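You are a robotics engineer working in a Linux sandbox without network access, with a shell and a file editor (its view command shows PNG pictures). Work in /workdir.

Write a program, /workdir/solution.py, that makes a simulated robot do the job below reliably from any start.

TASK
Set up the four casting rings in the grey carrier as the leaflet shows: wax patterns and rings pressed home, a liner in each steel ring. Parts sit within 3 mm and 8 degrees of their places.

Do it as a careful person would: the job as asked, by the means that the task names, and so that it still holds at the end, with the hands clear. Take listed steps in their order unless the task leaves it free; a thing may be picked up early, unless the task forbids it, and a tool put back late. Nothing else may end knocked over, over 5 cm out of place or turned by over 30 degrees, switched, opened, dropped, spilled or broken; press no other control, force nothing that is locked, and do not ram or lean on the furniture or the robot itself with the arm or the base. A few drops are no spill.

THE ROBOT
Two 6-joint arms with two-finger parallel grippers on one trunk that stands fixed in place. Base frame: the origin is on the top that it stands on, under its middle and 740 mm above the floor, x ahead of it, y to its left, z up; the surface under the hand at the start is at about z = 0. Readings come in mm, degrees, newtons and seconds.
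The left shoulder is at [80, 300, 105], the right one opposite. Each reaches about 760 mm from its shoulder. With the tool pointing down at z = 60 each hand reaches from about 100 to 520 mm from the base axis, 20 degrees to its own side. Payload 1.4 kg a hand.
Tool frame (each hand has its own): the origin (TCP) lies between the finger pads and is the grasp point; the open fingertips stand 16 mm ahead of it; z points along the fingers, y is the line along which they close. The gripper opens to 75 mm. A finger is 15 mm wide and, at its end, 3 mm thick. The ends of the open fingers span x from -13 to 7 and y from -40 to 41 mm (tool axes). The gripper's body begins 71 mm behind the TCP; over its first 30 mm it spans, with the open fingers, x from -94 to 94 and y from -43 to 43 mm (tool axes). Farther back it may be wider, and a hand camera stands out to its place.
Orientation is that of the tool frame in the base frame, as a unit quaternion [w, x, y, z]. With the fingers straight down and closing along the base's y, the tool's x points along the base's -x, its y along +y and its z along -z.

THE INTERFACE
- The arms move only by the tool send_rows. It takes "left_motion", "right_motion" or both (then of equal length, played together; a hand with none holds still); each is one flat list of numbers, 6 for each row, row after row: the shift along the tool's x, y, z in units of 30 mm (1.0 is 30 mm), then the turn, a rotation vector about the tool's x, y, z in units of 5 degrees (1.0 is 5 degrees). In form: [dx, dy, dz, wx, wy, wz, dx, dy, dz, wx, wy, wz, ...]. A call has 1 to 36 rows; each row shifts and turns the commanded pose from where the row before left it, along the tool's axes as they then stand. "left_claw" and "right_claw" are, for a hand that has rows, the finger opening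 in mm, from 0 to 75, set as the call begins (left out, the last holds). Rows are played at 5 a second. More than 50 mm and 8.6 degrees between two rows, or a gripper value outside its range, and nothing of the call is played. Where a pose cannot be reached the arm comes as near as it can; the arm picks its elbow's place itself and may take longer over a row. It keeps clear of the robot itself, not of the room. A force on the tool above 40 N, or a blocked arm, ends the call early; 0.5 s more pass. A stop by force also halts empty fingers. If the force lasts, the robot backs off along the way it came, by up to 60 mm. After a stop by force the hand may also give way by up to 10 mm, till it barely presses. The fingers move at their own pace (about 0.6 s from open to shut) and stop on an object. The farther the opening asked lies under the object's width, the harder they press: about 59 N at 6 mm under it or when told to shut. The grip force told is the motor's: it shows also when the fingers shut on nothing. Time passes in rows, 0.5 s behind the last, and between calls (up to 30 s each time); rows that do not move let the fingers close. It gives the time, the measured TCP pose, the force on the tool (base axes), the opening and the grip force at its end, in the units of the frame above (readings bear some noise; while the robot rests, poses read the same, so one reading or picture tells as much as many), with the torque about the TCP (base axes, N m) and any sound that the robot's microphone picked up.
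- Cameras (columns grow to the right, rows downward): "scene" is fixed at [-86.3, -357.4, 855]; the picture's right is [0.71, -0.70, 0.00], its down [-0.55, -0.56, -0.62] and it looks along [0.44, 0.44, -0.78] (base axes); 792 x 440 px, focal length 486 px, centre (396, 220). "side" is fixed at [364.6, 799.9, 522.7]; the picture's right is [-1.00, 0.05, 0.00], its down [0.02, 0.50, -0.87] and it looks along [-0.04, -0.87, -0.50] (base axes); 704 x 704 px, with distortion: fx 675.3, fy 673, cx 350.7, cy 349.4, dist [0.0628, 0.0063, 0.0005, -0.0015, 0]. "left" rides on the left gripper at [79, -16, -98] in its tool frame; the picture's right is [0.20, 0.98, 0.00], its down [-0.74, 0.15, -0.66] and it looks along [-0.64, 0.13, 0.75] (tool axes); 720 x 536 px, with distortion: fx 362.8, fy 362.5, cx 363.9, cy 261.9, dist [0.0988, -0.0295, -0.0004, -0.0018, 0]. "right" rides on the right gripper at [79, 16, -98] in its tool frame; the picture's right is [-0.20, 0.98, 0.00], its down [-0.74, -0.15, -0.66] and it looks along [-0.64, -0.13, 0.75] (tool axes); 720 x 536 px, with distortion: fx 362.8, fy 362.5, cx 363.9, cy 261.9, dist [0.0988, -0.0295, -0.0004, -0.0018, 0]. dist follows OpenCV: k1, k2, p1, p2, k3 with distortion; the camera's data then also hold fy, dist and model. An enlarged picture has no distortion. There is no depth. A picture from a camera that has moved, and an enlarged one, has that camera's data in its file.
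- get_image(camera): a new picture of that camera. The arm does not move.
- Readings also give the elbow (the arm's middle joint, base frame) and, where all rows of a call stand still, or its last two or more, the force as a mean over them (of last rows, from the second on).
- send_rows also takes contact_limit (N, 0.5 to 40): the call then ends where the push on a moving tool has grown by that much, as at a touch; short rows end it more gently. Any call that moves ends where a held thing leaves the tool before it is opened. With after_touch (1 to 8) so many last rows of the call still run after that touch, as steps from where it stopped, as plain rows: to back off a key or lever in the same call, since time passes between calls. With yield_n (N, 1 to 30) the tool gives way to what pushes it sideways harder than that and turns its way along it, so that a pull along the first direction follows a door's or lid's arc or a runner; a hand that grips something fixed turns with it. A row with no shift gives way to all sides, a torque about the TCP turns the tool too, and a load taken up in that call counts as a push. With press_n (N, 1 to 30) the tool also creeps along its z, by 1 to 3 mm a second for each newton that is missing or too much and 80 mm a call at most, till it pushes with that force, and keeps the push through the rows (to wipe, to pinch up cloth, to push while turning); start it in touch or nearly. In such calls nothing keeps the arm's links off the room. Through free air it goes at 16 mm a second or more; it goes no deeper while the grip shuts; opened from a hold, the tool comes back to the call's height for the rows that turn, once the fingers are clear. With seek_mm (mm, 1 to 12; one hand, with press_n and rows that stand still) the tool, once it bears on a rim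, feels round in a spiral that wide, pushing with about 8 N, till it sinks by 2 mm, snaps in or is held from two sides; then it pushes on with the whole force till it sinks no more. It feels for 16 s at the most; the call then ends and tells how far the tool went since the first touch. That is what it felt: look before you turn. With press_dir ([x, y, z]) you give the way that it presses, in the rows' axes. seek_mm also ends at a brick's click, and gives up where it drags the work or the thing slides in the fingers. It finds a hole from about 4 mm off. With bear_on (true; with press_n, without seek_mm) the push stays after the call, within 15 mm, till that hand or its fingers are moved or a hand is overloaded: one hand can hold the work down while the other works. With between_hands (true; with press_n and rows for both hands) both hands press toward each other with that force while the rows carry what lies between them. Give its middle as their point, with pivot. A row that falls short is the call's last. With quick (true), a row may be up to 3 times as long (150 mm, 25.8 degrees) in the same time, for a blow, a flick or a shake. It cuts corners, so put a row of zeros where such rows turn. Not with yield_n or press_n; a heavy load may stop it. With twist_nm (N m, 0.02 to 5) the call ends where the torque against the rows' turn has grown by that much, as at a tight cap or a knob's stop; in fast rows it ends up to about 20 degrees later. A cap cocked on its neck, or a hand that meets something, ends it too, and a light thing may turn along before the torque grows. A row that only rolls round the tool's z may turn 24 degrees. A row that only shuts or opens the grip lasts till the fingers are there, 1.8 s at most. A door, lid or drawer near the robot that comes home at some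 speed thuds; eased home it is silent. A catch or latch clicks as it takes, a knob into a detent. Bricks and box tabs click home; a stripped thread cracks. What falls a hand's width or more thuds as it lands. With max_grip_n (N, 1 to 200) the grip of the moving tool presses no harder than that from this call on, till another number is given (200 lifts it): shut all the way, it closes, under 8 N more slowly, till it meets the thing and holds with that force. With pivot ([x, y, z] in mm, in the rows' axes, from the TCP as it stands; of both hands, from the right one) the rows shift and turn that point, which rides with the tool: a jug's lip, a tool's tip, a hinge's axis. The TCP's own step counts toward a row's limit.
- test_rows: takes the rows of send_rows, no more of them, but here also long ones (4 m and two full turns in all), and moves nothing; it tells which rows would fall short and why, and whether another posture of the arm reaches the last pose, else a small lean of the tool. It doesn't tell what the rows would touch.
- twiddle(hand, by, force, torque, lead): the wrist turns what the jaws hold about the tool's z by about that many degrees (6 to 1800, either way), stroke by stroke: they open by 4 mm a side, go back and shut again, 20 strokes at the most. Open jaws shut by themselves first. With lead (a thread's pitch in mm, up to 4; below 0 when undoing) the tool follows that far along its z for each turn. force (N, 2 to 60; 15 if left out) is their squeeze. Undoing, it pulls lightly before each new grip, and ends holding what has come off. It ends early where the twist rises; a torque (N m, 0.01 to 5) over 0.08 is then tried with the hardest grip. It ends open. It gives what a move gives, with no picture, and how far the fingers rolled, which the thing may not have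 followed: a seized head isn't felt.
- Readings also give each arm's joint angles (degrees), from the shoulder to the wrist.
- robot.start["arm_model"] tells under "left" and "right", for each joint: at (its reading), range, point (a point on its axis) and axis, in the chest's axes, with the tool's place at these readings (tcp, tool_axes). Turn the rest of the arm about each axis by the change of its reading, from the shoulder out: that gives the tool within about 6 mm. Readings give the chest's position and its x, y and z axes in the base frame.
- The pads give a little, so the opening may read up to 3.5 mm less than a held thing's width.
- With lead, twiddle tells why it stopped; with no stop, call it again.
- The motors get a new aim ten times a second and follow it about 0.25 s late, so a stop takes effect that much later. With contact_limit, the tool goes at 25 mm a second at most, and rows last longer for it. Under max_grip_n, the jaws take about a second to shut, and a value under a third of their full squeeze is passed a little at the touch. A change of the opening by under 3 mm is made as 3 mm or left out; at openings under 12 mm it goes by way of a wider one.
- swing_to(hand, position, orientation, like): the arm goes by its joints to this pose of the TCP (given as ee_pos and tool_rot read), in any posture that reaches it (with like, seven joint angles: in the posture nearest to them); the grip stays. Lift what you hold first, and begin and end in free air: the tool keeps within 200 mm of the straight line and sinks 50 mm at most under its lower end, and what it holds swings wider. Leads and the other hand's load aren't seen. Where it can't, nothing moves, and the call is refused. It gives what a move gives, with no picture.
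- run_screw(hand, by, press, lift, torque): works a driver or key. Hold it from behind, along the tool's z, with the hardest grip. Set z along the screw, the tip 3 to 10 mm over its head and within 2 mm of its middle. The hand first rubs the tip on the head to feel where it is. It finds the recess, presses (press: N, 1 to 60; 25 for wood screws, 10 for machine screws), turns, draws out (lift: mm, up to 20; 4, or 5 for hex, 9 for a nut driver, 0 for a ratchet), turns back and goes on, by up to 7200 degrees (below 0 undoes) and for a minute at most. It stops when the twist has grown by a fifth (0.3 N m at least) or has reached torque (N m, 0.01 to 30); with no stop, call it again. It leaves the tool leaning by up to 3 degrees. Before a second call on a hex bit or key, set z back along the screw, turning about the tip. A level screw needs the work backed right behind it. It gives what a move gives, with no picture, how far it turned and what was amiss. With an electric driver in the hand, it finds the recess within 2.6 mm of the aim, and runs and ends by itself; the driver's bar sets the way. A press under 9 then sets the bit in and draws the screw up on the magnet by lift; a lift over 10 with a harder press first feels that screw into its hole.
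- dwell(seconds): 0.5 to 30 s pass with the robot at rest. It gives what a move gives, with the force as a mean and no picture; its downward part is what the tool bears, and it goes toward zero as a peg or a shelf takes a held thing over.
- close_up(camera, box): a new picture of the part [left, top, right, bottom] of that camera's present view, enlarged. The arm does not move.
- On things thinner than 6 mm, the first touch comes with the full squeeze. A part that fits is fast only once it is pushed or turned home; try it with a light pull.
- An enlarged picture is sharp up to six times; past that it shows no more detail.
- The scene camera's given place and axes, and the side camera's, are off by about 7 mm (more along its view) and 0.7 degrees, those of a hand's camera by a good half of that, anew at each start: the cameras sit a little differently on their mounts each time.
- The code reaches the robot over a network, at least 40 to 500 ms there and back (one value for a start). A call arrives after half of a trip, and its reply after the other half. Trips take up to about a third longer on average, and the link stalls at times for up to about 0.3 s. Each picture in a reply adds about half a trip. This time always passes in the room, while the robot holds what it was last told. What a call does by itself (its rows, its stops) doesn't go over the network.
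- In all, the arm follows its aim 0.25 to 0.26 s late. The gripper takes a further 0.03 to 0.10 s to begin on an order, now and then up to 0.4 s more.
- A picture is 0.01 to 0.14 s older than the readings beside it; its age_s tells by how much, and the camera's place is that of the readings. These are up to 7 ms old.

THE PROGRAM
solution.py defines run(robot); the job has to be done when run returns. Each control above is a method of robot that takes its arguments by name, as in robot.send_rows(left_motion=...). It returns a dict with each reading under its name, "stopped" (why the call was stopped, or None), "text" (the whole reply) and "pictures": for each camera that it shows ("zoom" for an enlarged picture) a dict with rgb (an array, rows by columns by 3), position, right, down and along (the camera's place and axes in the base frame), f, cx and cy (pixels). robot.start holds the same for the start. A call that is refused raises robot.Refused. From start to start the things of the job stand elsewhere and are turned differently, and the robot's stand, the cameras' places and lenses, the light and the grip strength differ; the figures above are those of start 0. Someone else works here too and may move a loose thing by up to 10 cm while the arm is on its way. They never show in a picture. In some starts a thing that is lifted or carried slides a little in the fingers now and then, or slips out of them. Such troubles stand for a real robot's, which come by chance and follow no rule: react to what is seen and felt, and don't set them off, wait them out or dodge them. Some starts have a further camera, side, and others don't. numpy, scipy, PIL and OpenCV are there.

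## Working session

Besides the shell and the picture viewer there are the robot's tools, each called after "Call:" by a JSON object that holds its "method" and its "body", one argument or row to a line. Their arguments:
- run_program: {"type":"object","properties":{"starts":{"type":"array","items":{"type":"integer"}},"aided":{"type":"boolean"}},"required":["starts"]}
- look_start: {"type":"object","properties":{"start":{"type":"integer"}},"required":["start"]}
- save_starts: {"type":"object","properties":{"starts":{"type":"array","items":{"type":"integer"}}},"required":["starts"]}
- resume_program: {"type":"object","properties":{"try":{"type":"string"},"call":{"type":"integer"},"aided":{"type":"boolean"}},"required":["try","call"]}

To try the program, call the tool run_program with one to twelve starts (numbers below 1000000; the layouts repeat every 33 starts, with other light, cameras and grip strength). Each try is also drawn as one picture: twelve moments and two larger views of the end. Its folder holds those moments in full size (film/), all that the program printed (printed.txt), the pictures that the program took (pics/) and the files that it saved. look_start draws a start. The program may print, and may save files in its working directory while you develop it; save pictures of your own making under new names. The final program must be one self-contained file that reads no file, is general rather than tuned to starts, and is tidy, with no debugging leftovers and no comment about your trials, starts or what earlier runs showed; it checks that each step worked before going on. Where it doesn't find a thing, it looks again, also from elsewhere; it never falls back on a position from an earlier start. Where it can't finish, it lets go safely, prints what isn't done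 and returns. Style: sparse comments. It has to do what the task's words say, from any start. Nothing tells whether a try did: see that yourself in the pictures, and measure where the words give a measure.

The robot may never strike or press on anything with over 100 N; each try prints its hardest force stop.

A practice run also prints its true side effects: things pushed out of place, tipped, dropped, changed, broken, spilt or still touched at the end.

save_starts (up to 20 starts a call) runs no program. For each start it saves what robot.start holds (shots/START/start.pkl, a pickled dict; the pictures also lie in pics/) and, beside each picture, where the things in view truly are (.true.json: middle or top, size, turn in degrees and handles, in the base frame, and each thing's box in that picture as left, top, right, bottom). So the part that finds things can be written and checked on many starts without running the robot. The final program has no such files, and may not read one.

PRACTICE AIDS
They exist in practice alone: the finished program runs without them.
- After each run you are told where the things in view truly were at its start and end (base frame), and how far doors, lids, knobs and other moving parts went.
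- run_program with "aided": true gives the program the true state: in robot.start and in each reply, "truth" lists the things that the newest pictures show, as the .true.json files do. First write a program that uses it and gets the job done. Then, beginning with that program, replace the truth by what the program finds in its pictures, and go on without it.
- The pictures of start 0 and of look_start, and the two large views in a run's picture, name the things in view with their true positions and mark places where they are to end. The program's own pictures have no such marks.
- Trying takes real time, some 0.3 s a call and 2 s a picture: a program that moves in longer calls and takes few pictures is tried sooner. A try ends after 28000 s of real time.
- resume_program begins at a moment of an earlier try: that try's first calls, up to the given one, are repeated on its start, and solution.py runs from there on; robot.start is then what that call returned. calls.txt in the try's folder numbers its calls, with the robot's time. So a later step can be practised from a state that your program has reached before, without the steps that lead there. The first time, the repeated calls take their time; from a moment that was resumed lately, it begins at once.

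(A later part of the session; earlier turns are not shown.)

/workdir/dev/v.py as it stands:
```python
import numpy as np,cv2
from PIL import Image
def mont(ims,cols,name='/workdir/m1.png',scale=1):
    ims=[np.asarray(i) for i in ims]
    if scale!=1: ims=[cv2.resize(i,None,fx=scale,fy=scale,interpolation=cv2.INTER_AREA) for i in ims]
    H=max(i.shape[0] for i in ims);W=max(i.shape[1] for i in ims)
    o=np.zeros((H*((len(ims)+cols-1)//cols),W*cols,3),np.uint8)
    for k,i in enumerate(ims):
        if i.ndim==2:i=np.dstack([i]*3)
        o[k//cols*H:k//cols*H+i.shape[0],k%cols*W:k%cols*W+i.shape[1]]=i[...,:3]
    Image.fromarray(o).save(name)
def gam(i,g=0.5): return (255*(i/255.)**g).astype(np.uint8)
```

```bash
cd /workdir; sed -n 215,470p src/f_job.py
```

```text
        pose, share = max(found, key=lambda pair: pair[1])
        view.offset = apply(pose @ inv(holder.pose), mouth) - mouth
        show('anchor', [view], holder, pose, share, view.offset, screens=screens)
        view.pose = shift(*-view.offset) @ view.pose
        return view if share > .4 else None

    def call_witness(self, arm, part):
        """Brings the other hand's camera to where it sees the part's place from the side. Gives its arm, or None."""
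        other, mouth = self.other(arm), np.r_[self.seat(part)[:2, 3], MOUTH[part.kind]]
        try:
            q, eyes, worth = self.viewpoints(other, mouth, 14, [p for p in self.parts if p.pocket == part.pocket])
            rays = unit(mouth - eyes)
            worth += length(np.cross(rays, unit(mouth - (arm.tool @ arm.lens_pose())[:3, 3]))) - 1.5 * abs(rays[:, 2] + .55)
            hand = np.vstack([place_balls(arm.tool, finger_balls(FINGER_FILLING, arm.width)),
                              arm.balls(arm.q, arm.width, load=False)]) + [0, 0, 0, 2]
            foot = mouth + grid([-.8, 0, .8], [-.8, 0, .8], [0, 1]) * [part.shape.radius, part.shape.radius, 18]
            worth -= [2 * blocked(eye, foot, hand).mean() for eye in eyes]
            for rise in (-30, 65):
                worth[~(self.apart(other.balls(q, 0), arm, arm.joints_for(shift(z=rise) @ arm.tool)) > 35)] = -9
            if worth.max() > -8:
                self.travel(other, q[worth.argmax()], 0)
                note('witness', eyes[worth.argmax()] - mouth, worth.max())
                return other
        except Setback:
            pass
        return None

    def sight(self, arm, witness, height=5):
        """Measures the held part against its place. Gives the shift from the pictures to the arm's reckoning."""
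        part = arm.held
        part.pose = arm.tool @ arm.in_hand
        views = [self.anchored(each, part, height) for each in (arm, witness) if each]
        if not views[0]:
            self.in_doubt = True
            raise Setback('its place is not where it was')
        self.in_fingers(arm, [view for view in views if view], shift(*-views[0].offset) @ arm.tool,
                        np.array([1.5, 1.5, 1.5, .02, .04, .02]))
        return views[0].offset

    def upright(self, arm, place):
        """The tool pose nearest to the present one that holds the part upright at a place."""
        axis = (arm.tool @ arm.in_hand)[:3, 2]
        tool = twist(np.r_[0, 0, 0, unit(np.cross(axis, UP)) * np.arccos(min(axis[2], 1))]) @ arm.tool
        return shift(*place - (tool @ arm.in_hand)[:3, 3]) @ tool

    def enter(self, arm, witness):
        """Lines the held part up over its place and lowers it in. Gives the last sighting's shift, or None."""
        part = arm.held
        mouth = np.r_[self.seat(part)[:2, 3], MOUTH[part.kind]]
        tolerance = .45 if part.kind in ('base', 'liner') else .7
        for _ in range(5):
            offset = self.sight(arm, witness)
            foot, goal = arm.in_hand[:3, 3], self.upright(arm, mouth + offset)
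            note('off hover', untwist(inv(arm.hover(goal, foot, 4.5) @ arm.in_hand) @ arm.tool @ arm.in_hand) * [1, 1, 1, 57, 57, 57])
            if arm.line_up(goal, foot, 4.5, tolerance + .15, tries=0) and lean(part.pose) < 3 * DEG:
                break
            arm.line_up(goal, foot, 4.5, tolerance)
        depth = mouth[2] - RELEASE['pattern'] if part.kind == 'pattern' else 5
        rest = arm.lower(foot, mouth[2] + offset[2] - depth)
        note('lowered', rest, apply(arm.tool, foot) - offset - mouth)
        if rest < 2.5:
            offset = self.sight(arm, witness)
            miss = part.pose[:3, 3] - mouth
            note('seen at', miss, lean(part.pose) / DEG)
            if miss[2] < 3 - depth and length(miss[:2]) < 3.5:
                return offset
        arm.glide(shift(z=depth + 4 - rest) @ arm.tool)
        return None

    def insert(self, arm):
        part = arm.held
        tool, ease = self.fitting(arm, part, arm.in_hand)
        note('fitting', ease, 'tilt %.0f' % (lean(tool @ DOWN) / DEG))
        if ease < 1:
            raise Setback('no room for the hand')
        x, y = self.seat(part)[:2, 3]
        self.travel(arm, arm.joints_for(shift(z=ARRIVAL[part.kind] - RELEASE[part.kind]) @ tool))
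        offset = self.sight(arm, None, 15)
        if part.kind == 'ring':
            arm.glide(self.upright(arm, offset + [x, y, ARRIVAL['ring'] - 8]))
        arm.glide(arm.hover(self.upright(arm, offset + [x, y, MOUTH[part.kind]]), arm.in_hand[:3, 3], 6))
        witness = self.call_witness(arm, part) if part.kind != 'base' else None
        for _ in range(5):
            offset = self.enter(arm, witness)
            if offset is not None:
                break
        else:
            raise Setback('it does not go in')
        if part.kind in ('ring', 'liner'):
            arm.glide(self.upright(arm, offset + [x, y, RELEASE[part.kind]]), step=6)
        part.pose, part.placed = shift(*-offset) @ arm.tool @ arm.in_hand, True
        self.let_go(arm)

    def let_go(self, arm):
        if arm.held:
            arm.held.squash, arm.held = np.eye(4), None
        arm.grip(min(75, arm.width + 13), 200)
        arm.glide(shift(z=60) @ arm.tool)

    def set_down(self, arm, tool):
        """Lays the held part on the table."""
        part = arm.held
        self.travel(arm, arm.joints_for(shift(z=55) @ tool))
        arm.glide(shift(z=5) @ tool)
        note('set down', arm.lower(PAD, apply(tool, PAD)[2]))
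        part.pose = shift(z=tool[2, 3] - arm.tool[2, 3]) @ arm.tool @ arm.in_hand
        self.let_go(arm)

    def review(self, views, part, doubt=1):
        """Measures a part that was put in its place. Tells whether it stands there."""
        seat, views = self.seat(part), [view for view in views if view]
        if not views:
            return False
        screens, pivot = self.loose([part]) + [self.carrier], shift(*seat[:2, 3], MOUTH[part.kind] - 4)
        spread = np.array([.7, .7, 1.5, .04, .04, .001]) * doubt
        pose, share = max((search(views, part.shape, start, pivot, spread, screens, 1.) for start in (seat, part.pose)),
                          key=lambda pair: pair[1])
        miss = pose[:3, 3] - seat[:3, 3]
        show('review', views, part, pose, share, miss, lean(pose) / DEG, screens=screens)
        if share < .45:
            return False
        part.pose, part.seen = pose, True
        return length(miss[:2]) < 3 and miss[2] < RELEASE[part.kind] - SEAT[part.kind] + 4 and lean(pose) < 12 * DEG

    def examine(self, part):
        """Looks at a part's place from two sides. A part that is not in it counts as loose again."""
        mouth = np.r_[self.seat(part)[:2, 3], MOUTH[part.kind]]
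        inside = [p for p in self.parts if p.pocket == part.pocket]
        views = [self.anchored(arm, part, 12) for arm in self.two_sides(mouth, 20, inside)]
        if not any(views):
            self.in_doubt = True
            raise Setback('its place is not where it was')
        part.seen = False
        if not any(self.review(views, part, doubt) for doubt in (1, 4)) and not part.snapped:
            part.pose, part.placed = part.pose if part.seen else None, False
            raise Setback('it does not stand in its place')

    def is_home(self, part):
        if part.kind in ('pattern', 'ring'):
            return part.snapped and (part.kind == 'pattern' or lean(part.pose) < 3 * DEG)
        return lean(part.pose) < 2.7 * DEG and part.pose[2, 3] < SEAT[part.kind] + 1.8

    def secure(self, part):
        """Checks a part in its place from above, and presses on it until it is home."""
        arm, tool, tip = self.pressing(part)
        seat = self.seat(part)
        self.park(self.other(arm))
        self.travel(arm, arm.joints_for(shift(z=16 + part.pose[2, 3] - seat[2, 3]) @ tool), pressing_width(part))
        view = self.anchored(arm, part, 12)
        if not self.review([view], part):
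            self.examine(part)
            raise Setback('it needed another look')
        if not self.is_home(part):
            top = part.shape.height * UP
            goal = shift(*apply(part.pose, top) + view.offset - apply(seat, top)) @ tool
            arm.line_up(goal, tip, 4, .6)
            note('touch', arm.lower(tip, apply(goal, tip)[2] + .5), apply(arm.tool, tip) - apply(goal, tip))
            if part.kind in ('base', 'liner') or part.snapped:
                arm.press(shift(*view.offset) @ tool, tip, 4 if part.kind == 'liner' else 10)
            else:
                snaps = arm.snaps
                for force in (9, 17, 25, 33):
                    arm.press(shift(z=min(apply(arm.tool, tip)[2] - apply(goal, tip)[2], 0) - 1.5) @ goal, tip, force)
                    part.snapped = arm.snaps > snaps
                    if part.snapped:
                        break
            arm.glide(shift(z=18) @ goal)
            if not (self.review([self.anchored(arm, part, 12)], part) and self.is_home(part)):
                raise Setback('it did not go home')
        part.pose, part.done = seat, True
        arm.glide(shift(z=30) @ arm.tool)

    def carry(self, part, aside=False):
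        """Takes a part to its place, or to a free spot from where it can be taken better."""
        self.inspect(part)
        arm, tool, hold, move = self.plan(part, aside)
        part.pose = tool @ hold
        self.pick(arm, part, tool)
        if move is None:
            self.insert(arm)
        else:
            self.set_down(arm, move @ arm.taken_at)

    def install(self, part):
        if part.pose is None or self.in_doubt:
            self.in_doubt = False
            self.remap()
        if part.pose is None:
            part.pose, part.placed = self.seat(part), True
            self.examine(part)
        for _ in range(3):
            if not part.placed:
                self.carry(part)
        if not part.placed:
            raise Setback('it cannot be taken the right way')
        self.secure(part)

    def free_hands(self):
        """Puts back what a hand holds and lifts the hands clear."""
        for arm in sorted(self.arms * 3, key=lambda arm: not arm.held):
            try:
                if arm.held and arm.width < 3:
                    arm.held.pose, arm.held.squash, arm.held = None, np.eye(4), None
                if arm.held:
                    arm.glide(shift(z=np.clip(95 - (arm.tool @ arm.in_hand)[2, 3], 5, 70)) @ arm.tool)
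                    self.set_down(arm, arm.taken_at)
                elif arm.tool[2, 3] < 75:
                    self.let_go(arm)
                self.park(arm)
            except (Setback, self.robot.Refused) as reason:
                note('free hands', arm.name, reason)

    def attempt(self, step, part):
        try:
            step(part)
        except (Setback, self.robot.Refused) as reason:
            note('SETBACK', part.name, reason)
            part.trouble = str(reason)
            self.free_hands()

    def work(self):
        for _, group in itertools.groupby(self.parts, lambda part: part.kind):
            group = list(group)
            for _ in range(7):
                for part in group:
                    before = self.parts[:self.parts.index(part)]
                    if not part.done and all(p.done for p in before if p.pocket == part.pocket):
                        checkpoint(self, part)
                        self.attempt(self.install, part)
            for arm in self.arms:
                arm.shyness = 0
        for part in self.parts:
            if part.done and part.kind in ('ring', 'liner'):
                part.done = False
                for _ in range(3):
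                    if not part.done:
                        self.attempt(self.install, part)


def run(robot):
    job = Job(robot)
    try:
        job.map_table()
        job.work()
    except (Setback, robot.Refused) as reason:
        print('Stopped early:', reason)
    job.free_hands()
    for part in job.parts:
        if not part.done:
            print(f'Not done: the {part.name} ({part.trouble}).')
```

```bash
cd /workdir; ls runs | tail; cat m.py; sed -n 1,400p runs/027_start0/log.txt | cut -c1-220 | sed -n 95,230p
```

```text
019_start0
020_start0
021_start0
022_start0
023_start0
024_start0
025_start0
026_start0
027_start0
027_start1
import sys,cv2,glob,numpy as np
sys.path.insert(0,'/workdir/dev')
from v import mont
d=glob.glob('/workdir/runs/%s*'%sys.argv[1])[0];ims=[]
sc=float(sys.argv[2])
for n in sys.argv[3:]:
    im=cv2.imread(f'{d}/v{int(n):03d}.jpg')[...,::-1]
    ims+=[im[:,i:i+720] for i in range(0,im.shape[1],720)]
mont(ims,min(len(ims),int(2.05/sc)),scale=sc)
[329] #55 anchor share 0.77 [ 0.5 -1.2  1.1]
[329] #56 review share 0.94 [-0.5  0.3 -1.7] 0.13
[331] ===== red wax pattern t=503
[339] #57 inspect share 0.92 [367.8 312.    4.3] 87.5
[339] plan red wax pattern worth 19.1 left tilt 30 roll 0 False
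[342] #58 pregrasp share 0.81
[349] grasp miss True [ 0.6 -0.5 -2.   0.1 -0.9 -1.9] 1.99
[351] width 9.0 10.0
[354] #59 held share 0.81 [ 0.5 -0.1 -0.6 -1.6 -0.6  3.9]
[354] fitting 15.0 tilt 58
[357] #60 anchor share 0.92 [-0.3  0.9 -0.3]
[357] #61 held share 0.79 [-0.1  0.2  0.4  0.2 -0.7 -0.3]
[361] witness [-115.6 -132.2  118.1] 0.63
[362] #62 anchor share 0.95 [-0.1  1.2  0.2]
[363] #63 anchor share 0.96 [0.7 1.3 0.5]
[363] #64 held share 0.79 [-0.4  0.   0.5  0.2  1.2 -0.4]
[363] off hover [-2.3 -0.3 -1.3 -0.6  1.3  0. ]
[366] #65 anchor share 0.96 [-0.8  0.4  0. ]
[367] #66 anchor share 0.96 [1.  1.5 1.2]
[367] #67 held share 0.81 [-0.1  0.1 -0.   0.1  0.2 -0.2]
[367] off hover [0.7 0.8 3.1 0.2 0.2 0. ]
[370] #68 anchor share 0.98 [-1.2  0.1  0.1]
[371] #69 anchor share 0.96 [1.2 1.7 1.8]
[371] #70 held share 0.79 [ 0.  -0.   0.1  0.  -0.  -0. ]
[371] off hover [-0.2  0.4 -1.3  0.2  1.   0. ]
[373] lowered 0.62 [-0.   0.7 -6.2]
[374] #71 anchor share 0.95 [-1.   0.2 -0.1]
[375] #72 anchor share 0.94 [1.6 2.1 2.3]
[375] #73 held share 0.71 [-0.1 -0.   0.3  0.3  0.3 -0.5]
[375] seen at [-0.4  0.3 -6.1] 2.16
[383] #74 anchor share 0.93 [-0.8  1.6 -0.5]
[383] #75 review share 0.91 [-0.1 -0.   0.3] 0.59
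[395] touch 0.72 [ 0.2 -1.   1.2]
[396]    force [-0.6  0.7  6.1] [ 0.2 -0.5  2.2]
[398] !! send_rows None ['heard: snap']
[398]    force [-1.8  1.7 14.5] [-0.9 -1.1  0.6]
[402] #76 anchor share 0.89 [-0.1  1.5 -0.4]
[402] #77 review share 0.84 [-1.1  0.6 -0.1] 2.81
[404] ===== green wax pattern t=595
[412] #78 inspect share 0.71 [560.9 290.4   3.9] 87.73
[412] plan green wax pattern worth 15.0 left tilt 45 roll 0 True
[415] #79 pregrasp share 0.89
[420] grasp miss True [-0.2  1.4 -0.2 -1.   0.5  1.4] 0.24
[422] width 19.0 20.0
[425] #80 held share 0.80 [-0.3 -0.5  0.8  0.  -1.  -1.2]
[432] set down 0.76
[441] #81 inspect share 0.85 [297.9 216.7   3.2] 88.83
[441] plan green wax pattern worth 20.0 right tilt 30 roll 0 False
[448] #82 pregrasp share 0.93
[451] grasp miss True [ 1.4  0.5 -0.1 -0.1  0.3  0.4] -0.62
[453] width 19.3 20.0
[456] #83 held share 0.00 [-0.  0. -0. -0. -0. -0.]
[456] SETBACK green wax pattern it cannot be made out in the fingers
[456] free hands right out of reach
[456] free hands right out of reach
[456] free hands right out of reach
[456] ===== yellow wax pattern t=658
[466] #84 inspect share 0.68 [418.5  54.9   6.4] 77.5
[466] plan yellow wax pattern worth 15.0 left tilt 15 roll 0 True
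[469] #85 pregrasp share 0.75
[476] grasp miss True [ 1.   0.5  0.1  0.1 -0.8  0. ] -0.31
[478] width 21.1 24.0
[481] #86 held share 0.76 [-0.4  0.7  0.7 -0.7  2.4 -0.9]
[486] set down 0.64
[495] #87 inspect share 0.79 [263.1 140.7   6.9] 78.01
[495] plan yellow wax pattern worth 20.0 left tilt 15 roll 0 False
[498] #88 pregrasp share 0.84
[505] grasp miss True [-0.1  0.2 -1.   0.5 -0.2 -0.2] 0.96
[507] width 21.1 24.0
[510] #89 held share 0.79 [ 0.3  0.9  0.7  0.3 -0.7 -1.4]
[510] fitting 15.0 tilt 62
[513] #90 anchor share 0.95 [-1.   0.2 -0.1]
[513] #91 held share 0.64 [ 0.1 -0.  -0.2  0.2  0.  -0.5]
[517] witness [ -74.1 -142.7   87.7] 0.47
[518] #92 anchor share 0.96 [-0.8  0.6  0.1]
[519] #93 anchor share 0.96 [-0.2  1.8  0.3]
[519] #94 held share 0.75 [ 0.   0.   0.6 -0.3 -0.2  0.5]
[519] off hover [ 0.6 -0.7 -0.1  0.5 -0.2  0. ]
[521] #95 anchor share 0.96 [-0.6  0.2  0.3]
[522] #96 anchor share 0.96 [0.  2.  0.7]
[522] #97 held share 0.80 [-0.3  0.  -0.   0.1  0.3 -0.2]
[522] off hover [-0.2  0.4 -0.9  0.8 -0.1  0. ]
[523] lowered -0.95 [-1.9  1.7 -7.8]
[524] #98 anchor share 0.84 [-1.1 -0.2  0.2]
[525] #99 anchor share 0.95 [0.1 2.1 1.1]
[525] #100 held share 0.63 [ 0.8 -0.4 -1.5  0.   1.8 -0.4]
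[525] seen at [-3.8  3.6 -7.6] 3.17
[528] #101 anchor share 0.96 [-1.2 -0.7  0.7]
[529] #102 anchor share 0.94 [-0.1  1.9  1.5]
[529] #103 held share 0.56 [-0.5 -0.1  0.4  0.2  0.7 -0.5]
[529] off hover [-4.6 -2.4  0.8  0.5  4.1  0. ]
[535] #104 anchor share 0.89 [-0.4  0.4  0.3]
[536] #105 anchor share 0.94 [0.3 2.2 2.4]
[536] #106 held share 0.64 [-0.1  0.3  0.3  0.3  0.1 -0.6]
[536] off hover [-0.4 -1.8 -1.3  0.5  0.2  0. ]
[540] #107 anchor share 0.88 [-0.4  0.6 -0. ]
[541] #108 anchor share 0.93 [0.5 2.5 3.1]
[541] #109 held share 0.63 [ 0.   0.   0.2 -0.1 -0.  -0.2]
[541] off hover [-0.4 -0.4 -0.9  1.8  0.2 -0. ]
[544] lowered 6.45 [ 4.4 -5.8 -0.3]
[547] #110 anchor share 0.78 [-0.3 -0.2  1.1]
[548] #111 anchor share 0.94 [0.9 2.7 3.8]
[548] #112 held share 0.81 [-0.3  0.2 -0.2 -0.6  3.3  1.5]
[548] off hover [ 3.  -1.5 -2.6  3.9  2.9 -0. ]
[553] #113 anchor share 0.78 [-0.3  0.6  0.1]
[554] #114 anchor share 0.95 [1.1 2.8 4.3]
[554] #115 held share 0.77 [-0.2  0.1  0.4 -0.   0.3  0.1]
[554] off hover [ 0.5 -0.9 -0.2  1.9  0.1 -0. ]
[557] #116 anchor share 0.80 [-0.3  0.3  0.4]
[558] #117 anchor share 0.95 [1.2 2.9 4.7]
[558] #118 held share 0.83 [-0.   0.1  0.1  0.1  0.3 -0.2]
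[558] off hover [ 0.2  0.  -0.3  2.4  0.3 -0. ]
[559] lowered -1.48 [-1.4  1.6 -8.3]
[560] #119 anchor share 0.97 [-0.1  0.1  0.7]
[561] #120 anchor share 0.93 [1.2 3.  4.9]
[561] #121 held share 0.59 [-0.  -0.2 -0.   0.1 -0.2 -0.2]
[561] seen at [-1.7  1.6 -8.5] 2.85
[569] #122 anchor share 0.97 [-0.7  1.8 -0.4]
[569] #123 review share 0.00 [0. 0. 0.] 0.0
[572] #124 anchor share 1.00 [-0.9  1.1 -0.2]
[575] #125 anchor share 0.94 [-1.9  1.3 -0. ]
[575] #126 review share 0.83 [-1.8  1.   1.7] 2.7
[575] SETBACK yellow wax pattern it needed another look
[577] free hands right no free way
[579] free hands right no free way
[581] free hands right no free way
[586] ===== blue wax pattern t=934
[594] #127 inspect share 0.87 [446.3 288.3   7.3] 71.24
[594] SETBACK blue wax pattern no way to take it
[605] set down -0.2
[617] ===== green wax pattern t=984
[623] #128 inspect share 0.90 [294.  216.3   4.6] 86.84
[623] plan green wax pattern worth 15.0 left tilt 0 roll 0 True
[626] #129 pregrasp share 0.52
[632] grasp miss True [ 1.2  0.   0.2 -0.1  0.  -1.1] -0.22
[634] width 19.6 20.0
```

```bash
cd /workdir; python3 m.py 027_start0 0.68 81 82 83 123 126
```

```text
(no output)
```

View /workdir/m1.png

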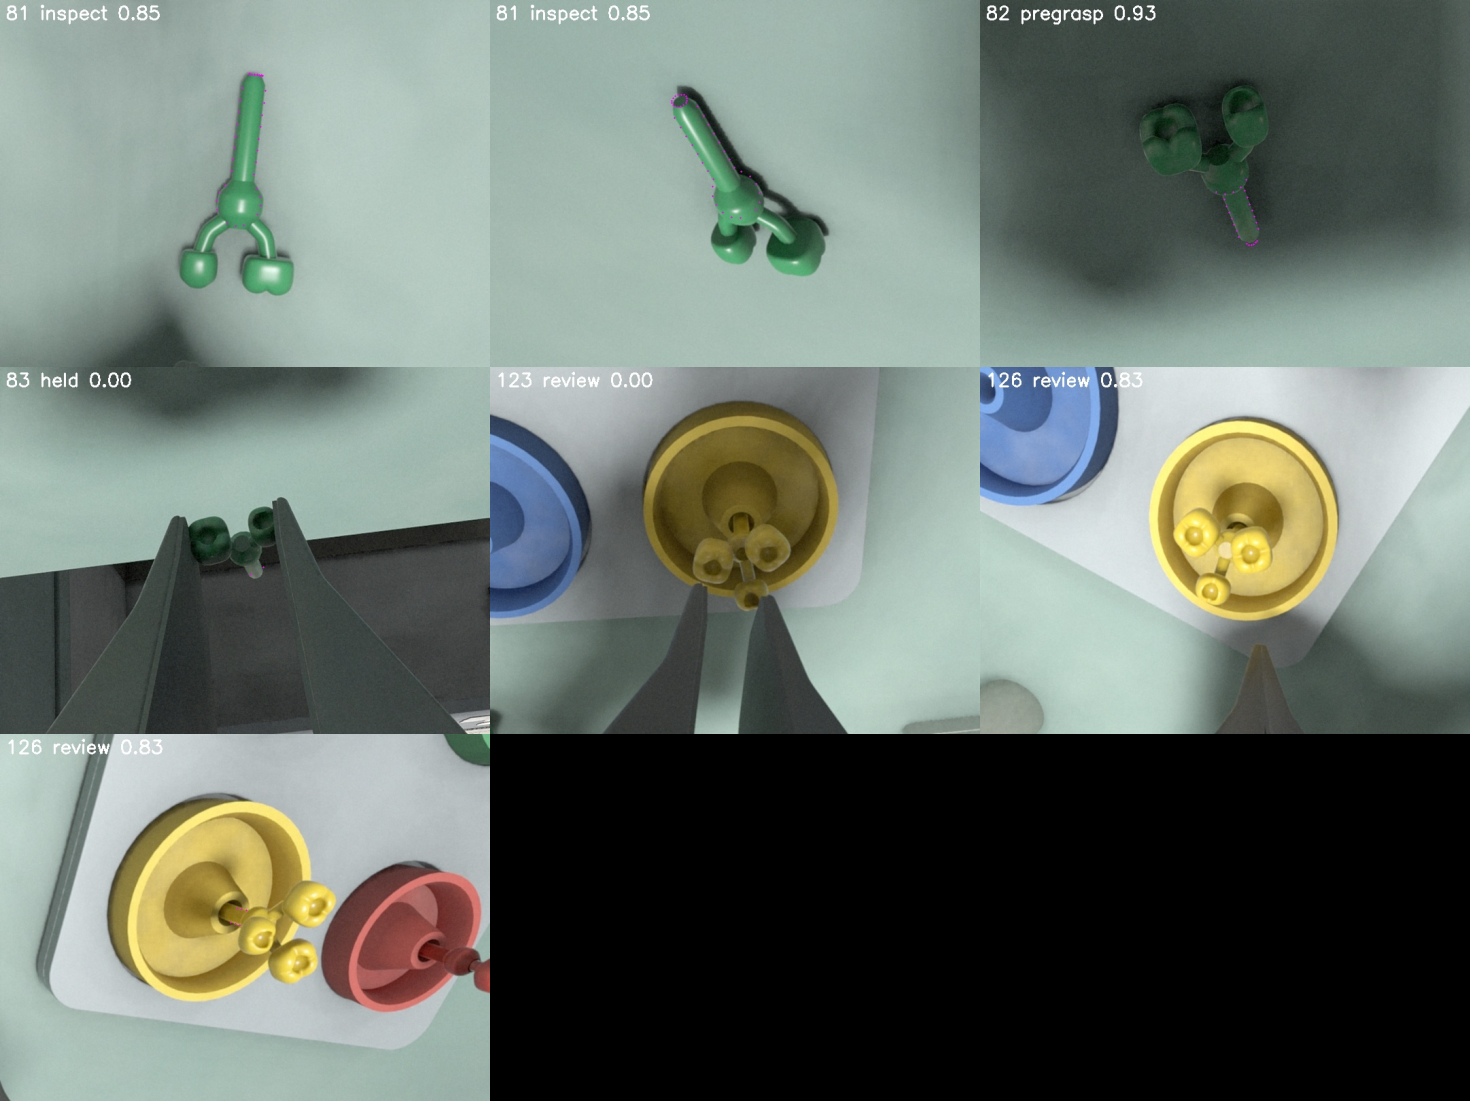

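```bash
cd /workdir; sed -n 1,1000p runs/027_start1/log.txt | cut -c1-200 | awk '/===== red wax/{f=1} f' | head -120
```

```text
[331] ===== red wax pattern t=535
[339] #55 inspect share 0.81 [310.8 174.6   2.6] 93.95
[339] plan red wax pattern worth 11.3 right tilt 46 roll 0 False
[346] #56 pregrasp share 0.66
[352] grasp miss True [-0.3 -0.1  0.2  0.3 -0.2  1.4] 0.08
[354] width 9.1 10.0
[357] #57 held share 0.80 [-0.6  0.8 -0.5  5.2  0.9  2.3]
[357] fitting 9.53 tilt 46
[362] #58 anchor share 0.98 [0.2 0.5 0.1]
[362] #59 held share 0.70 [-1.3 -0.4 -0.2 -0.1 -0.2 -0.6]
[366] witness [-157.   103.   123.4] 0.55
[367] #60 anchor share 0.99 [-0.6  0.4  0.1]
[368] #61 anchor share 0.95 [-1.1  1.  -0.3]
[368] #62 held share 0.55 [ 2.5  0.6 -8.1 -3.8  4.4 -3. ]
[368] off hover [-2.6 -4.6  8.9 -5.  -3.9 -0. ]
[378] #63 anchor share 0.99 [-0.5 -0.1 -1.3]
[379] #64 anchor share 0.94 [-0.8  0.4  0.7]
[379] #65 held share 0.63 [ 0.1 -0.4  0.2 -0.2  1.6 -0.2]
[379] off hover [ 2.2 -0.1  2.5 -0.6 -2.4 -0. ]
[390] #66 anchor share 0.94 [-1.2  2.9  6.1]
[391] #67 anchor share 0.94 [-0.5 -1.3  1.5]
[391] #68 held share 0.60 [ 0.1  0.4  0.5 -0.2  0.3 -0.2]
[391] off hover [-1.3  1.  -5.8 -2.  -1.  -0. ]
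[396] #69 anchor share 0.99 [-0.2 -0.2 -0.1]
[397] #70 anchor share 0.94 [-0.2 -0.6  1.7]
[397] #71 held share 0.67 [-0.  -0.1 -0.5 -0.3 -1.4 -0.3]
[397] off hover [ 1.8 -1.   5.7  1.6  0.1 -0. ]
[406] #72 anchor share 0.98 [ 1.5 -0.3 -1. ]
[407] #73 anchor share 0.95 [ 0.6 -0.6  2. ]
[407] #74 held share 0.75 [-0.2 -0.3 -0.2 -0.5  0.1 -0.3]
[407] off hover [ 1.1  0.7  2.6 -1.9 -0.  -0. ]
[413] lowered 11.8 [-3.1  5.3  5. ]
[416] #75 anchor share 0.98 [ 0.9  0.3 -0.3]
[417] #76 anchor share 0.95 [ 0.7 -0.2  2.3]
[417] #77 held share 0.73 [-0.  -0.  -0.3  0.5 -0.7  0.4]
[417] off hover [ 5.3 -0.6  2.3  1.6 -2.3 -0. ]
[421] #78 anchor share 0.92 [ 1.3  0.3 -0.1]
[422] #79 anchor share 0.95 [ 1.1 -0.5  2.4]
[422] #80 held share 0.60 [-0.6 -0.1 -0.5 -0.1 -1.4 -0.1]
[422] off hover [-0.9  0.8 -1.  -1.4  1.5 -0. ]
[424] #81 anchor share 0.90 [1.4 0.2 0.1]
[425] #82 anchor share 0.94 [ 1.1 -0.6  2.4]
[425] #83 held share 0.69 [-0.4  0.3 -0.3  0.  -0.6  0. ]
[425] off hover [-1.2 -0.1 -0.5 -0.3  1.8 -0. ]
[427] #84 anchor share 0.94 [ 1.4  0.2 -0.2]
[428] #85 anchor share 0.94 [ 1.1 -0.5  2.4]
[428] #86 held share 0.63 [-0.2  0.  -0.1 -0.5 -0.9 -0.5]
[428] off hover [-0.9 -0.7  0.8 -0.   2.2  0. ]
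[430] #87 anchor share 0.95 [ 0.6  0.4 -0.3]
[431] #88 anchor share 0.94 [ 0.7 -0.2  2.4]
[431] #89 held share 0.65 [ 0.1 -0.2 -0.1  0.1  0.8  0.1]
[431] off hover [ 0.4 -0.1  1.1  0.4  0.8 -0. ]
[434] lowered 4.23 [-1.7  0.9 -2.6]
[437] #90 anchor share 0.99 [0.  0.3 0.2]
[438] #91 anchor share 0.95 [-0.  -0.3  2.5]
[438] #92 held share 0.75 [ 0.6  0.4 -0.2  0.2 -0.7  0.3]
[438] off hover [ 1.2  0.4 -3.   3.4 -0.9 -0. ]
[442] #93 anchor share 0.92 [0.7 0.5 0.1]
[443] #94 anchor share 0.95 [ 0.9 -0.4  2.5]
[443] #95 held share 0.68 [-0.4 -0.5  0.4  0.   0.4  0. ]
[443] off hover [ 0.8  0.9 -1.3 -0.9 -0.8 -0. ]
[445] #96 anchor share 0.92 [1.1 0.  0.1]
[446] #97 anchor share 0.96 [ 1.3 -0.8  2.5]
[446] #98 held share 0.65 [-0.3  0.1 -0.2 -0.  -1.1 -0. ]
[446] off hover [-0.1  0.6 -1.3 -1.   0.6 -0. ]
[449] lowered 3.07 [-2.2  0.5 -3.7]
[452] #99 anchor share 0.95 [0.5 0.1 0.1]
[453] #100 anchor share 0.94 [ 0.3 -0.7  2.5]
[453] #101 held share 0.63 [ 0.2  0.2 -1.7 -0.4 -1.8 -0.3]
[453] off hover [-0.7 -0.6  2.  -0.1  1.2 -0. ]
[455] #102 anchor share 0.94 [-0.1  0.1 -0.3]
[456] #103 anchor share 0.95 [ 0.2 -0.5  2.5]
[456] #104 held share 0.69 [-0.7 -0.2 -0.3  0.5  6.2  0.4]
[456] off hover [ 1.8  0.2  0.   1.4 -5.2 -0.1]
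[467] #105 anchor share 0.93 [-0.4 -1.1 -1.9]
[468] #106 anchor share 0.96 [-0.2 -1.   2.3]
[468] #107 held share 0.76 [-0.5 -0.5  0.6 -0.5 -0.6 -0.4]
[468] off hover [ 1.1 -0.7  1.9 -1.4  0.2 -0. ]
[474] #108 anchor share 0.96 [ 1.  -0.3  0.3]
[475] #109 anchor share 0.96 [ 1.  -0.9  2.3]
[475] #110 held share 0.68 [-0.1  0.6  1.2 -0.1 -0.3  0. ]
[475] off hover [ 1.   0.5 -2.7 -0.4  0.9 -0. ]
[478] #111 anchor share 0.93 [ 1.2 -0.   0.9]
[479] #112 anchor share 0.96 [ 1.3 -0.8  2.4]
[479] #113 held share 0.73 [-0.4 -0.2 -0.1  0.1  1.   0. ]
[479] off hover [ 0.5  0.6 -1.6 -2.1  0.5 -0. ]
[482] lowered 2.84 [-2.2  1.7 -4. ]
[485] #114 anchor share 0.94 [0.7 0.5 0.1]
[486] #115 anchor share 0.96 [0.4 0.4 2.2]
[486] #116 held share 0.77 [ 0.3 -0.3  0.1 -0.3  1.2 -0.2]
[486] off hover [ 3.  -0.2 -0.5 -0.8 -2.3 -0. ]
[489] #117 anchor share 0.95 [ 0.8  0.4 -0.7]
[490] #118 anchor share 0.95 [0.4 0.5 2.2]
[490] #119 held share 0.69 [ 0.1 -0.2  0.   0.2  0.5  0.1]
[490] off hover [ 0.1 -0.1  0.8 -0.3 -1.4 -0. ]
[493] lowered 8.48 [-5.1  4.6  1.7]
[495] SETBACK red wax pattern it does not go in
[506] set down 0.86
[515] ===== green wax pattern t=806
[521] #120 inspect share 0.85 [ 360.9 -115.4    3.4] 87.06
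[521] plan green wax pattern worth 15.0 right tilt 15 roll 0 True
[524] #121 pregrasp share 0.79
[528] grasp miss True [-0.6  0.3  0.3  0.1 -0.4 -2.8] -0.15
[530] width 19.2 20.0
[533] #122 held share 0.86 [-0.  -0.6  0.1  0.6  1.9 -1.6]
[538] set down -0.04
[547] #123 inspect share 0.86 [336.3 -37.9   4.6] 86.48
[547] plan green wax pattern worth 20.0 right tilt 30 roll 0 False
[550] #124 pregrasp share 0.88
[554] grasp miss True [-0.6  0.2  0.2  0.2  0.6 -1. ] 0.09
[556] width 19.2 20.0
[559] #125 held share 0.00 [-0. -0. -0.  0.  0. -0.]
[559] SETBACK green wax pattern it cannot be made out in the fingers
[566] set down 0.07
[571] ===== yellow wax pattern t=879
[577] #126 inspect share 0.96 [213.8 178.6   6.7] 76.02
[577] plan yellow wax pattern worth 15.0 left tilt 15 roll 0 True
[580] #127 pregrasp share 0.92
[585] grasp miss True [ 0.5  0.5 -0.4  0.3 -0.3 -2.1] 0.53
[587] width 21.1 24.0
```

```bash
cd /workdir; cut -c1-200 runs/027_start0/log.txt | awk '/===== small ring liner/{f=1} f' | head -90
```

```text
[1082] ===== small ring liner t=1610
[1092] #212 inspect share 0.94 [421.2 -11.8  25.2] 0.18
[1092] plan small ring liner worth 17.0 right tilt 15 roll 0 False
[1095] #213 pregrasp share 0.98
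[1100] grasp miss True [ 1.1  0.9  2.8 -0.1  0.2  2.2] -3.03
[1102] width 28.7 29.4
[1105] #214 held share 0.86 [ 0.4  0.1  0.8 -0.1  0.2 -0.2]
[1105] fitting 15.0 tilt 15
[1108] #215 anchor share 0.75 [ 1.2 -0.7 -0.4]
[1108] #216 held share 0.96 [-1.  -0.3  2.  -0.2  1.1 -0.1]
[1114] witness [-142.7  147.   123.6] 0.48
[1115] #217 anchor share 0.77 [ 0.8 -0.8  1.1]
[1116] #218 anchor share 0.74 [ 0.5 -0.4  1.5]
[1116] #219 held share 0.81 [ 1.6  0.4 -2.8  0.4 -1.1 -0.1]
[1116] off hover [-2.5 -2.5 -0.2  0.1 -0.8 -0. ]
[1119] #220 anchor share 0.78 [ 1.2 -0.7  0.9]
[1120] #221 anchor share 0.74 [ 0.7 -0.4  1.7]
[1120] #222 held share 0.84 [-0.3  0.   0.5 -0.1  0.1  0. ]
[1120] off hover [-0.1  0.4 -0.8  0.4 -1.  -0. ]
[1123] lowered -1.27 [ 0.4  2.8 -6.3]
[1124] #223 anchor share 0.80 [0.7 0.3 0.2]
[1125] #224 anchor share 0.70 [ 1.  -0.   1.6]
[1125] #225 held share 0.64 [ 0.5  0.1 -0.5 -0.7 -0.6  0.2]
[1125] seen at [ 0.3  2.  -5.1] 1.18
[1135] #226 anchor share 0.78 [1.5 0.9 0.8]
[1135] #227 review share 0.51 [ 1.   0.8 -0.4] 1.51
[1140] #228 anchor share 0.93 [ 0.7 -0.1 -0.6]
[1140] #229 review share 0.77 [-1.   0.8  0.7] 1.53
[1145] #230 anchor share 0.78 [ 0.9 -0.4 -0.1]
[1145] #231 review share 0.53 [ 5.2 -0.1  1.3] 5.52
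[1148] #232 anchor share 0.85 [ 0.8  0.9 -1.6]
[1151] #233 anchor share 0.76 [ 0.7 -0.7 -0.8]
[1151] #234 review share 0.47 [-0.4 -0.1  6.5] 0.69
[1151] SETBACK small ring liner it needed another look
[1156] #235 anchor share 0.76 [ 1.3 -0.5 -0.1]
[1156] #236 review share 0.64 [1.5 1.4 6.1] 3.34
[1161] touch 0.63 [ 0.2 -0.2  1.1]
[1162]    force [-0.2 -0.8  2.2] [ 2.6 -0.4  5.6]
[1166] #237 anchor share 0.81 [0.8 0.2 0.3]
[1166] #238 review share 0.72 [-0.2  1.6  7.9] 1.84
[1166] SETBACK small ring liner it did not go home
[1171] #239 anchor share 0.87 [ 0.2 -0.3  0.9]
[1171] #240 review share 0.81 [-1.5  0.9  8.2] 0.54
[1182] touch -1.43 [ 0.2  0.1 -0.9]
[1183]    force [-0.3 -1.3  1.3] [-0.2 -1.   3.9]
[1187] #241 anchor share 0.87 [ 3.   0.2 -1.7]
[1187] #242 review share 0.65 [-1.5  0.8  9.8] 1.91
[1187] SETBACK small ring liner it did not go home
[1189] END t=1725
```

```bash
cd /workdir; python3 m.py 027_start1 0.68 55 56 57 59 62 65; cp m1.png m2.png;  python3 m.py 027_start0 0.5 216 219 222 225 227 229 231 234 236 238 240 242
```

```text
(no output)
```

View /workdir/m2.png

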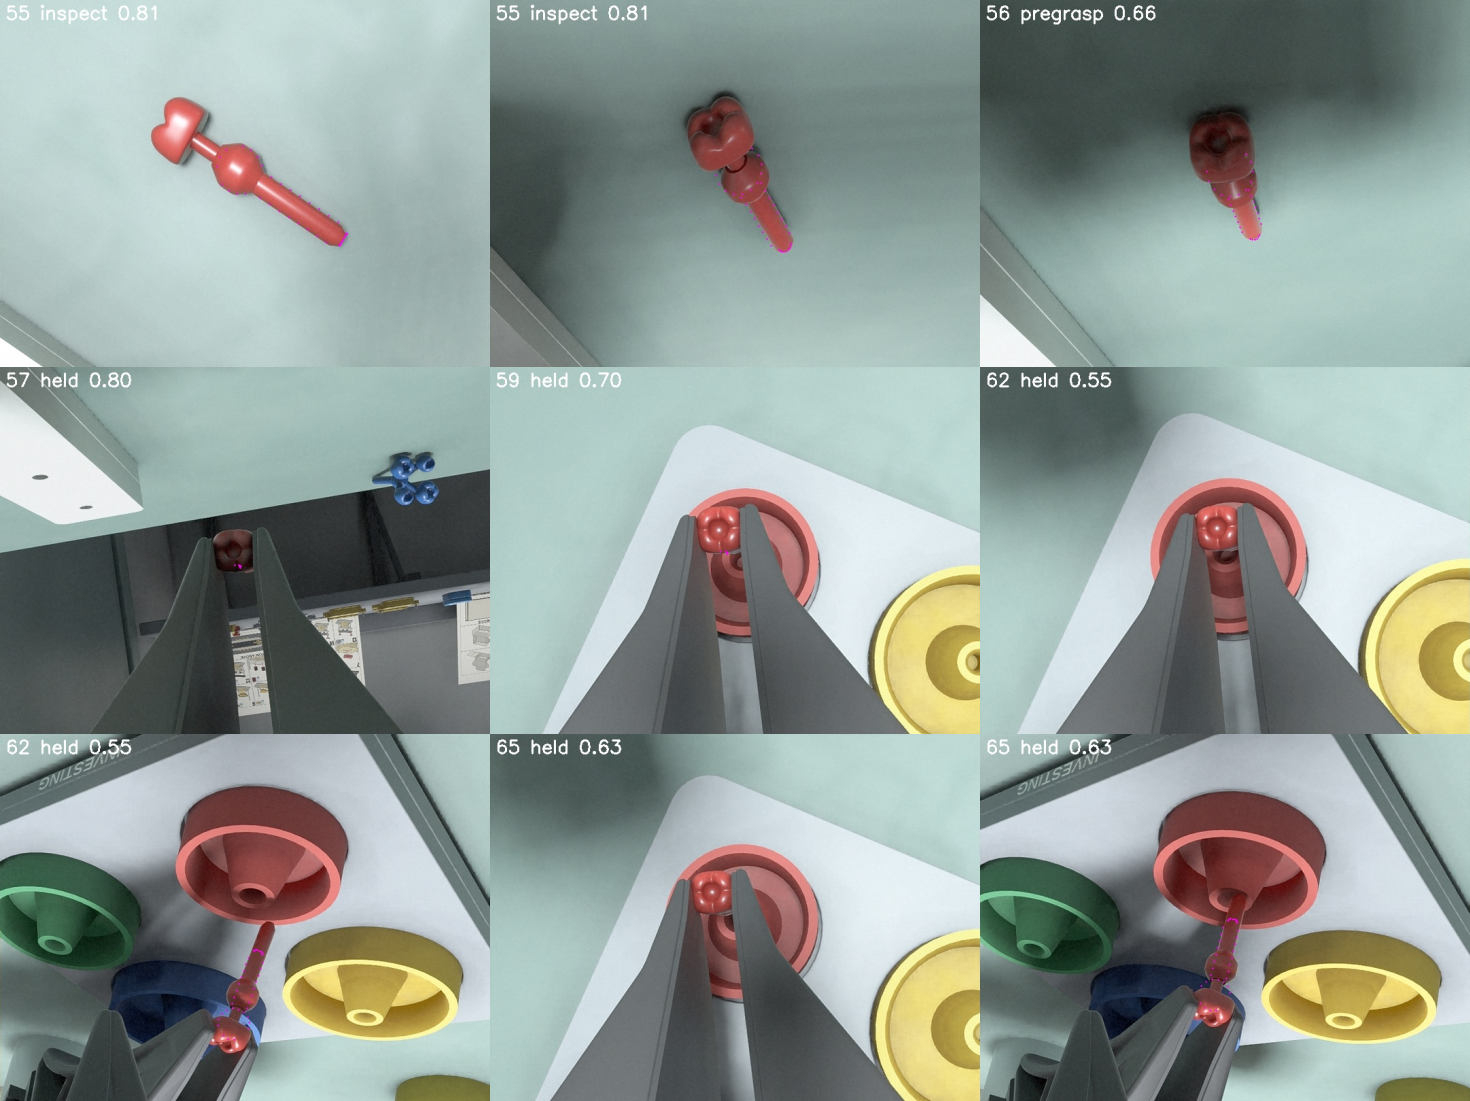

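View /workdir/m1.png

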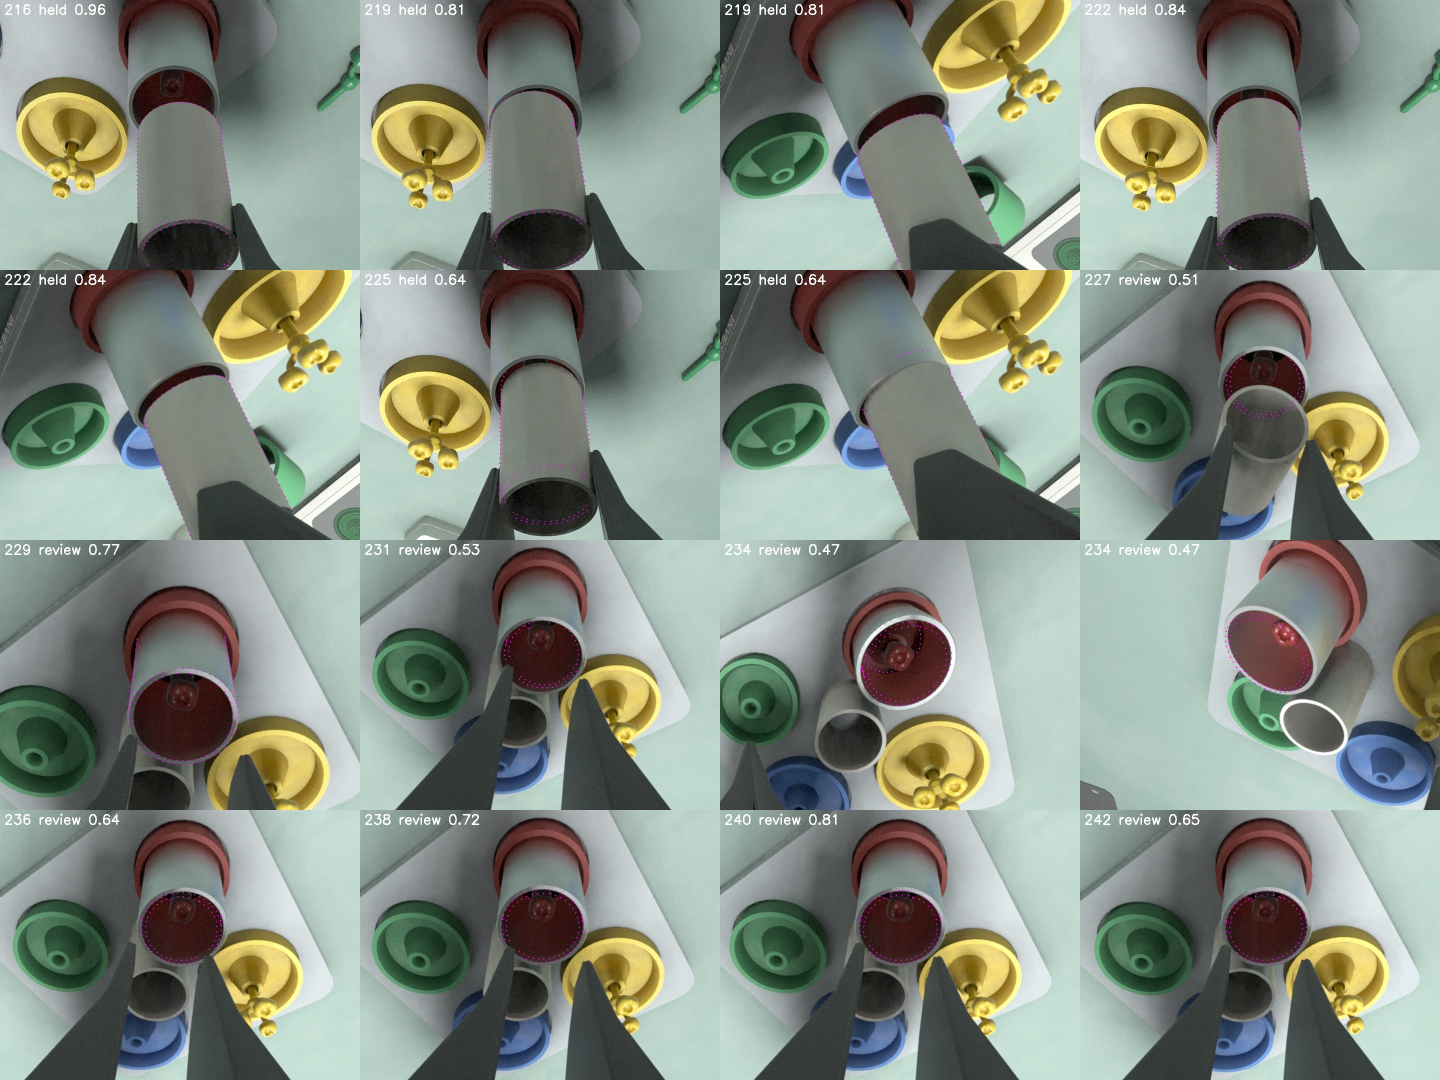

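```bash
cd /workdir; for r in runs/02*; do grep -H -A1 -E '=====.*wax' $r/log.txt 2>/dev/null| grep -v '^--' | paste - - | grep inspect | sed -E 's/runs\/([0-9]+_start[0-9]+).*===== ([a-z]+) wax.*#([0-9]+) inspect share ([0-9.]+).*/\1 \2 \3 \4/' ; done; grep -n inspect runs/027_start*/log.txt | awk -F'[][]' '{print}' | awk '{print $1,$2,$5,$NF}' | awk '$NF>60 && $NF<96' | head -60
```

```text
020_start0 red 1 0.78
021_start0 red 1 0.80
023_start0 red 1 0.78
023_start0 green 23 0.88
024_start0 yellow 1 0.65
024_start0 blue 17 0.81
027_start0 red 57 0.92
027_start0 green 78 0.71
027_start0 yellow 84 0.68
027_start0 blue 127 0.87
027_start0 green 128 0.90
027_start0 blue 139 0.87
027_start0 green 140 0.76
027_start0 blue 148 0.88
027_start0 green 149 0.77
027_start0 blue 157 0.79
027_start0 green 158 0.73
027_start0 blue 166 0.80
027_start0 green 167 0.84
027_start0 blue 175 0.89
027_start0 green 176 0.84
027_start0 blue 184 0.80
027_start1 red 55 0.81
027_start1 green 120 0.85
027_start1 yellow 126 0.96
027_start1 blue 148 0.89
027_start1 red 150 0.63
027_start1 green 152 0.97
027_start1 blue 163 0.82
027_start1 red 182 0.70
027_start1 green 203 0.70
027_start1 green 216 0.81
027_start1 green 229 0.77
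027_start1 green 242 0.85
027_start1 green 255 0.92
runs/027_start0/log.txt:98:[339] #57 0.92 87.5
runs/027_start0/log.txt:134:[412] #78 0.71 87.73
runs/027_start0/log.txt:141:[441] #81 0.85 88.83
runs/027_start0/log.txt:152:[466] #84 0.68 77.5
runs/027_start0/log.txt:159:[495] #87 0.79 78.01
runs/027_start0/log.txt:222:[594] #127 0.87 71.24
runs/027_start0/log.txt:226:[623] #128 0.90 86.84
runs/027_start0/log.txt:233:[651] #131 0.64 86.26
runs/027_start0/log.txt:249:[699] #139 0.87 69.49
runs/027_start0/log.txt:252:[710] #140 0.76 86.7
runs/027_start0/log.txt:270:[760] #148 0.88 68.36
runs/027_start0/log.txt:273:[768] #149 0.77 93.83
runs/027_start0/log.txt:289:[816] #157 0.79 70.77
runs/027_start0/log.txt:292:[827] #158 0.73 86.57
runs/027_start0/log.txt:310:[875] #166 0.80 72.43
runs/027_start0/log.txt:313:[886] #167 0.84 86.17
runs/027_start0/log.txt:329:[936] #175 0.89 71.29
runs/027_start0/log.txt:332:[944] #176 0.84 87.69
runs/027_start0/log.txt:348:[992] #184 0.80 67.51
runs/027_start0/log.txt:351:[1003] #185 0.52 92.33
runs/027_start1/log.txt:95:[339] #55 0.81 93.95
runs/027_start1/log.txt:193:[521] #120 0.85 87.06
runs/027_start1/log.txt:200:[547] #123 0.86 86.48
runs/027_start1/log.txt:209:[577] #126 0.96 76.02
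runs/027_start1/log.txt:216:[604] #129 0.94 74.44
runs/027_start1/log.txt:246:[663] #148 0.89 71.74
runs/027_start1/log.txt:251:[679] #150 0.63 86.4
runs/027_start1/log.txt:258:[706] #152 0.97 85.67
runs/027_start1/log.txt:265:[739] #155 0.94 83.43
runs/027_start1/log.txt:284:[785] #163 0.82 70.62
runs/027_start1/log.txt:314:[841] #182 0.70 84.66
runs/027_start1/log.txt:321:[870] #185 0.91 87.11
runs/027_start1/log.txt:353:[931] #203 0.70 86.32
runs/027_start1/log.txt:376:[986] #216 0.81 84.83
runs/027_start1/log.txt:399:[1050] #229 0.77 85.6
runs/027_start1/log.txt:425:[1110] #242 0.85 86.2
runs/027_start1/log.txt:451:[1174] #255 0.92 85.41
runs/027_start1/log.txt:474:[1239] #268 0.66 90.57
runs/027_start1/log.txt:481:[1266] #271 0.64 89.09
```

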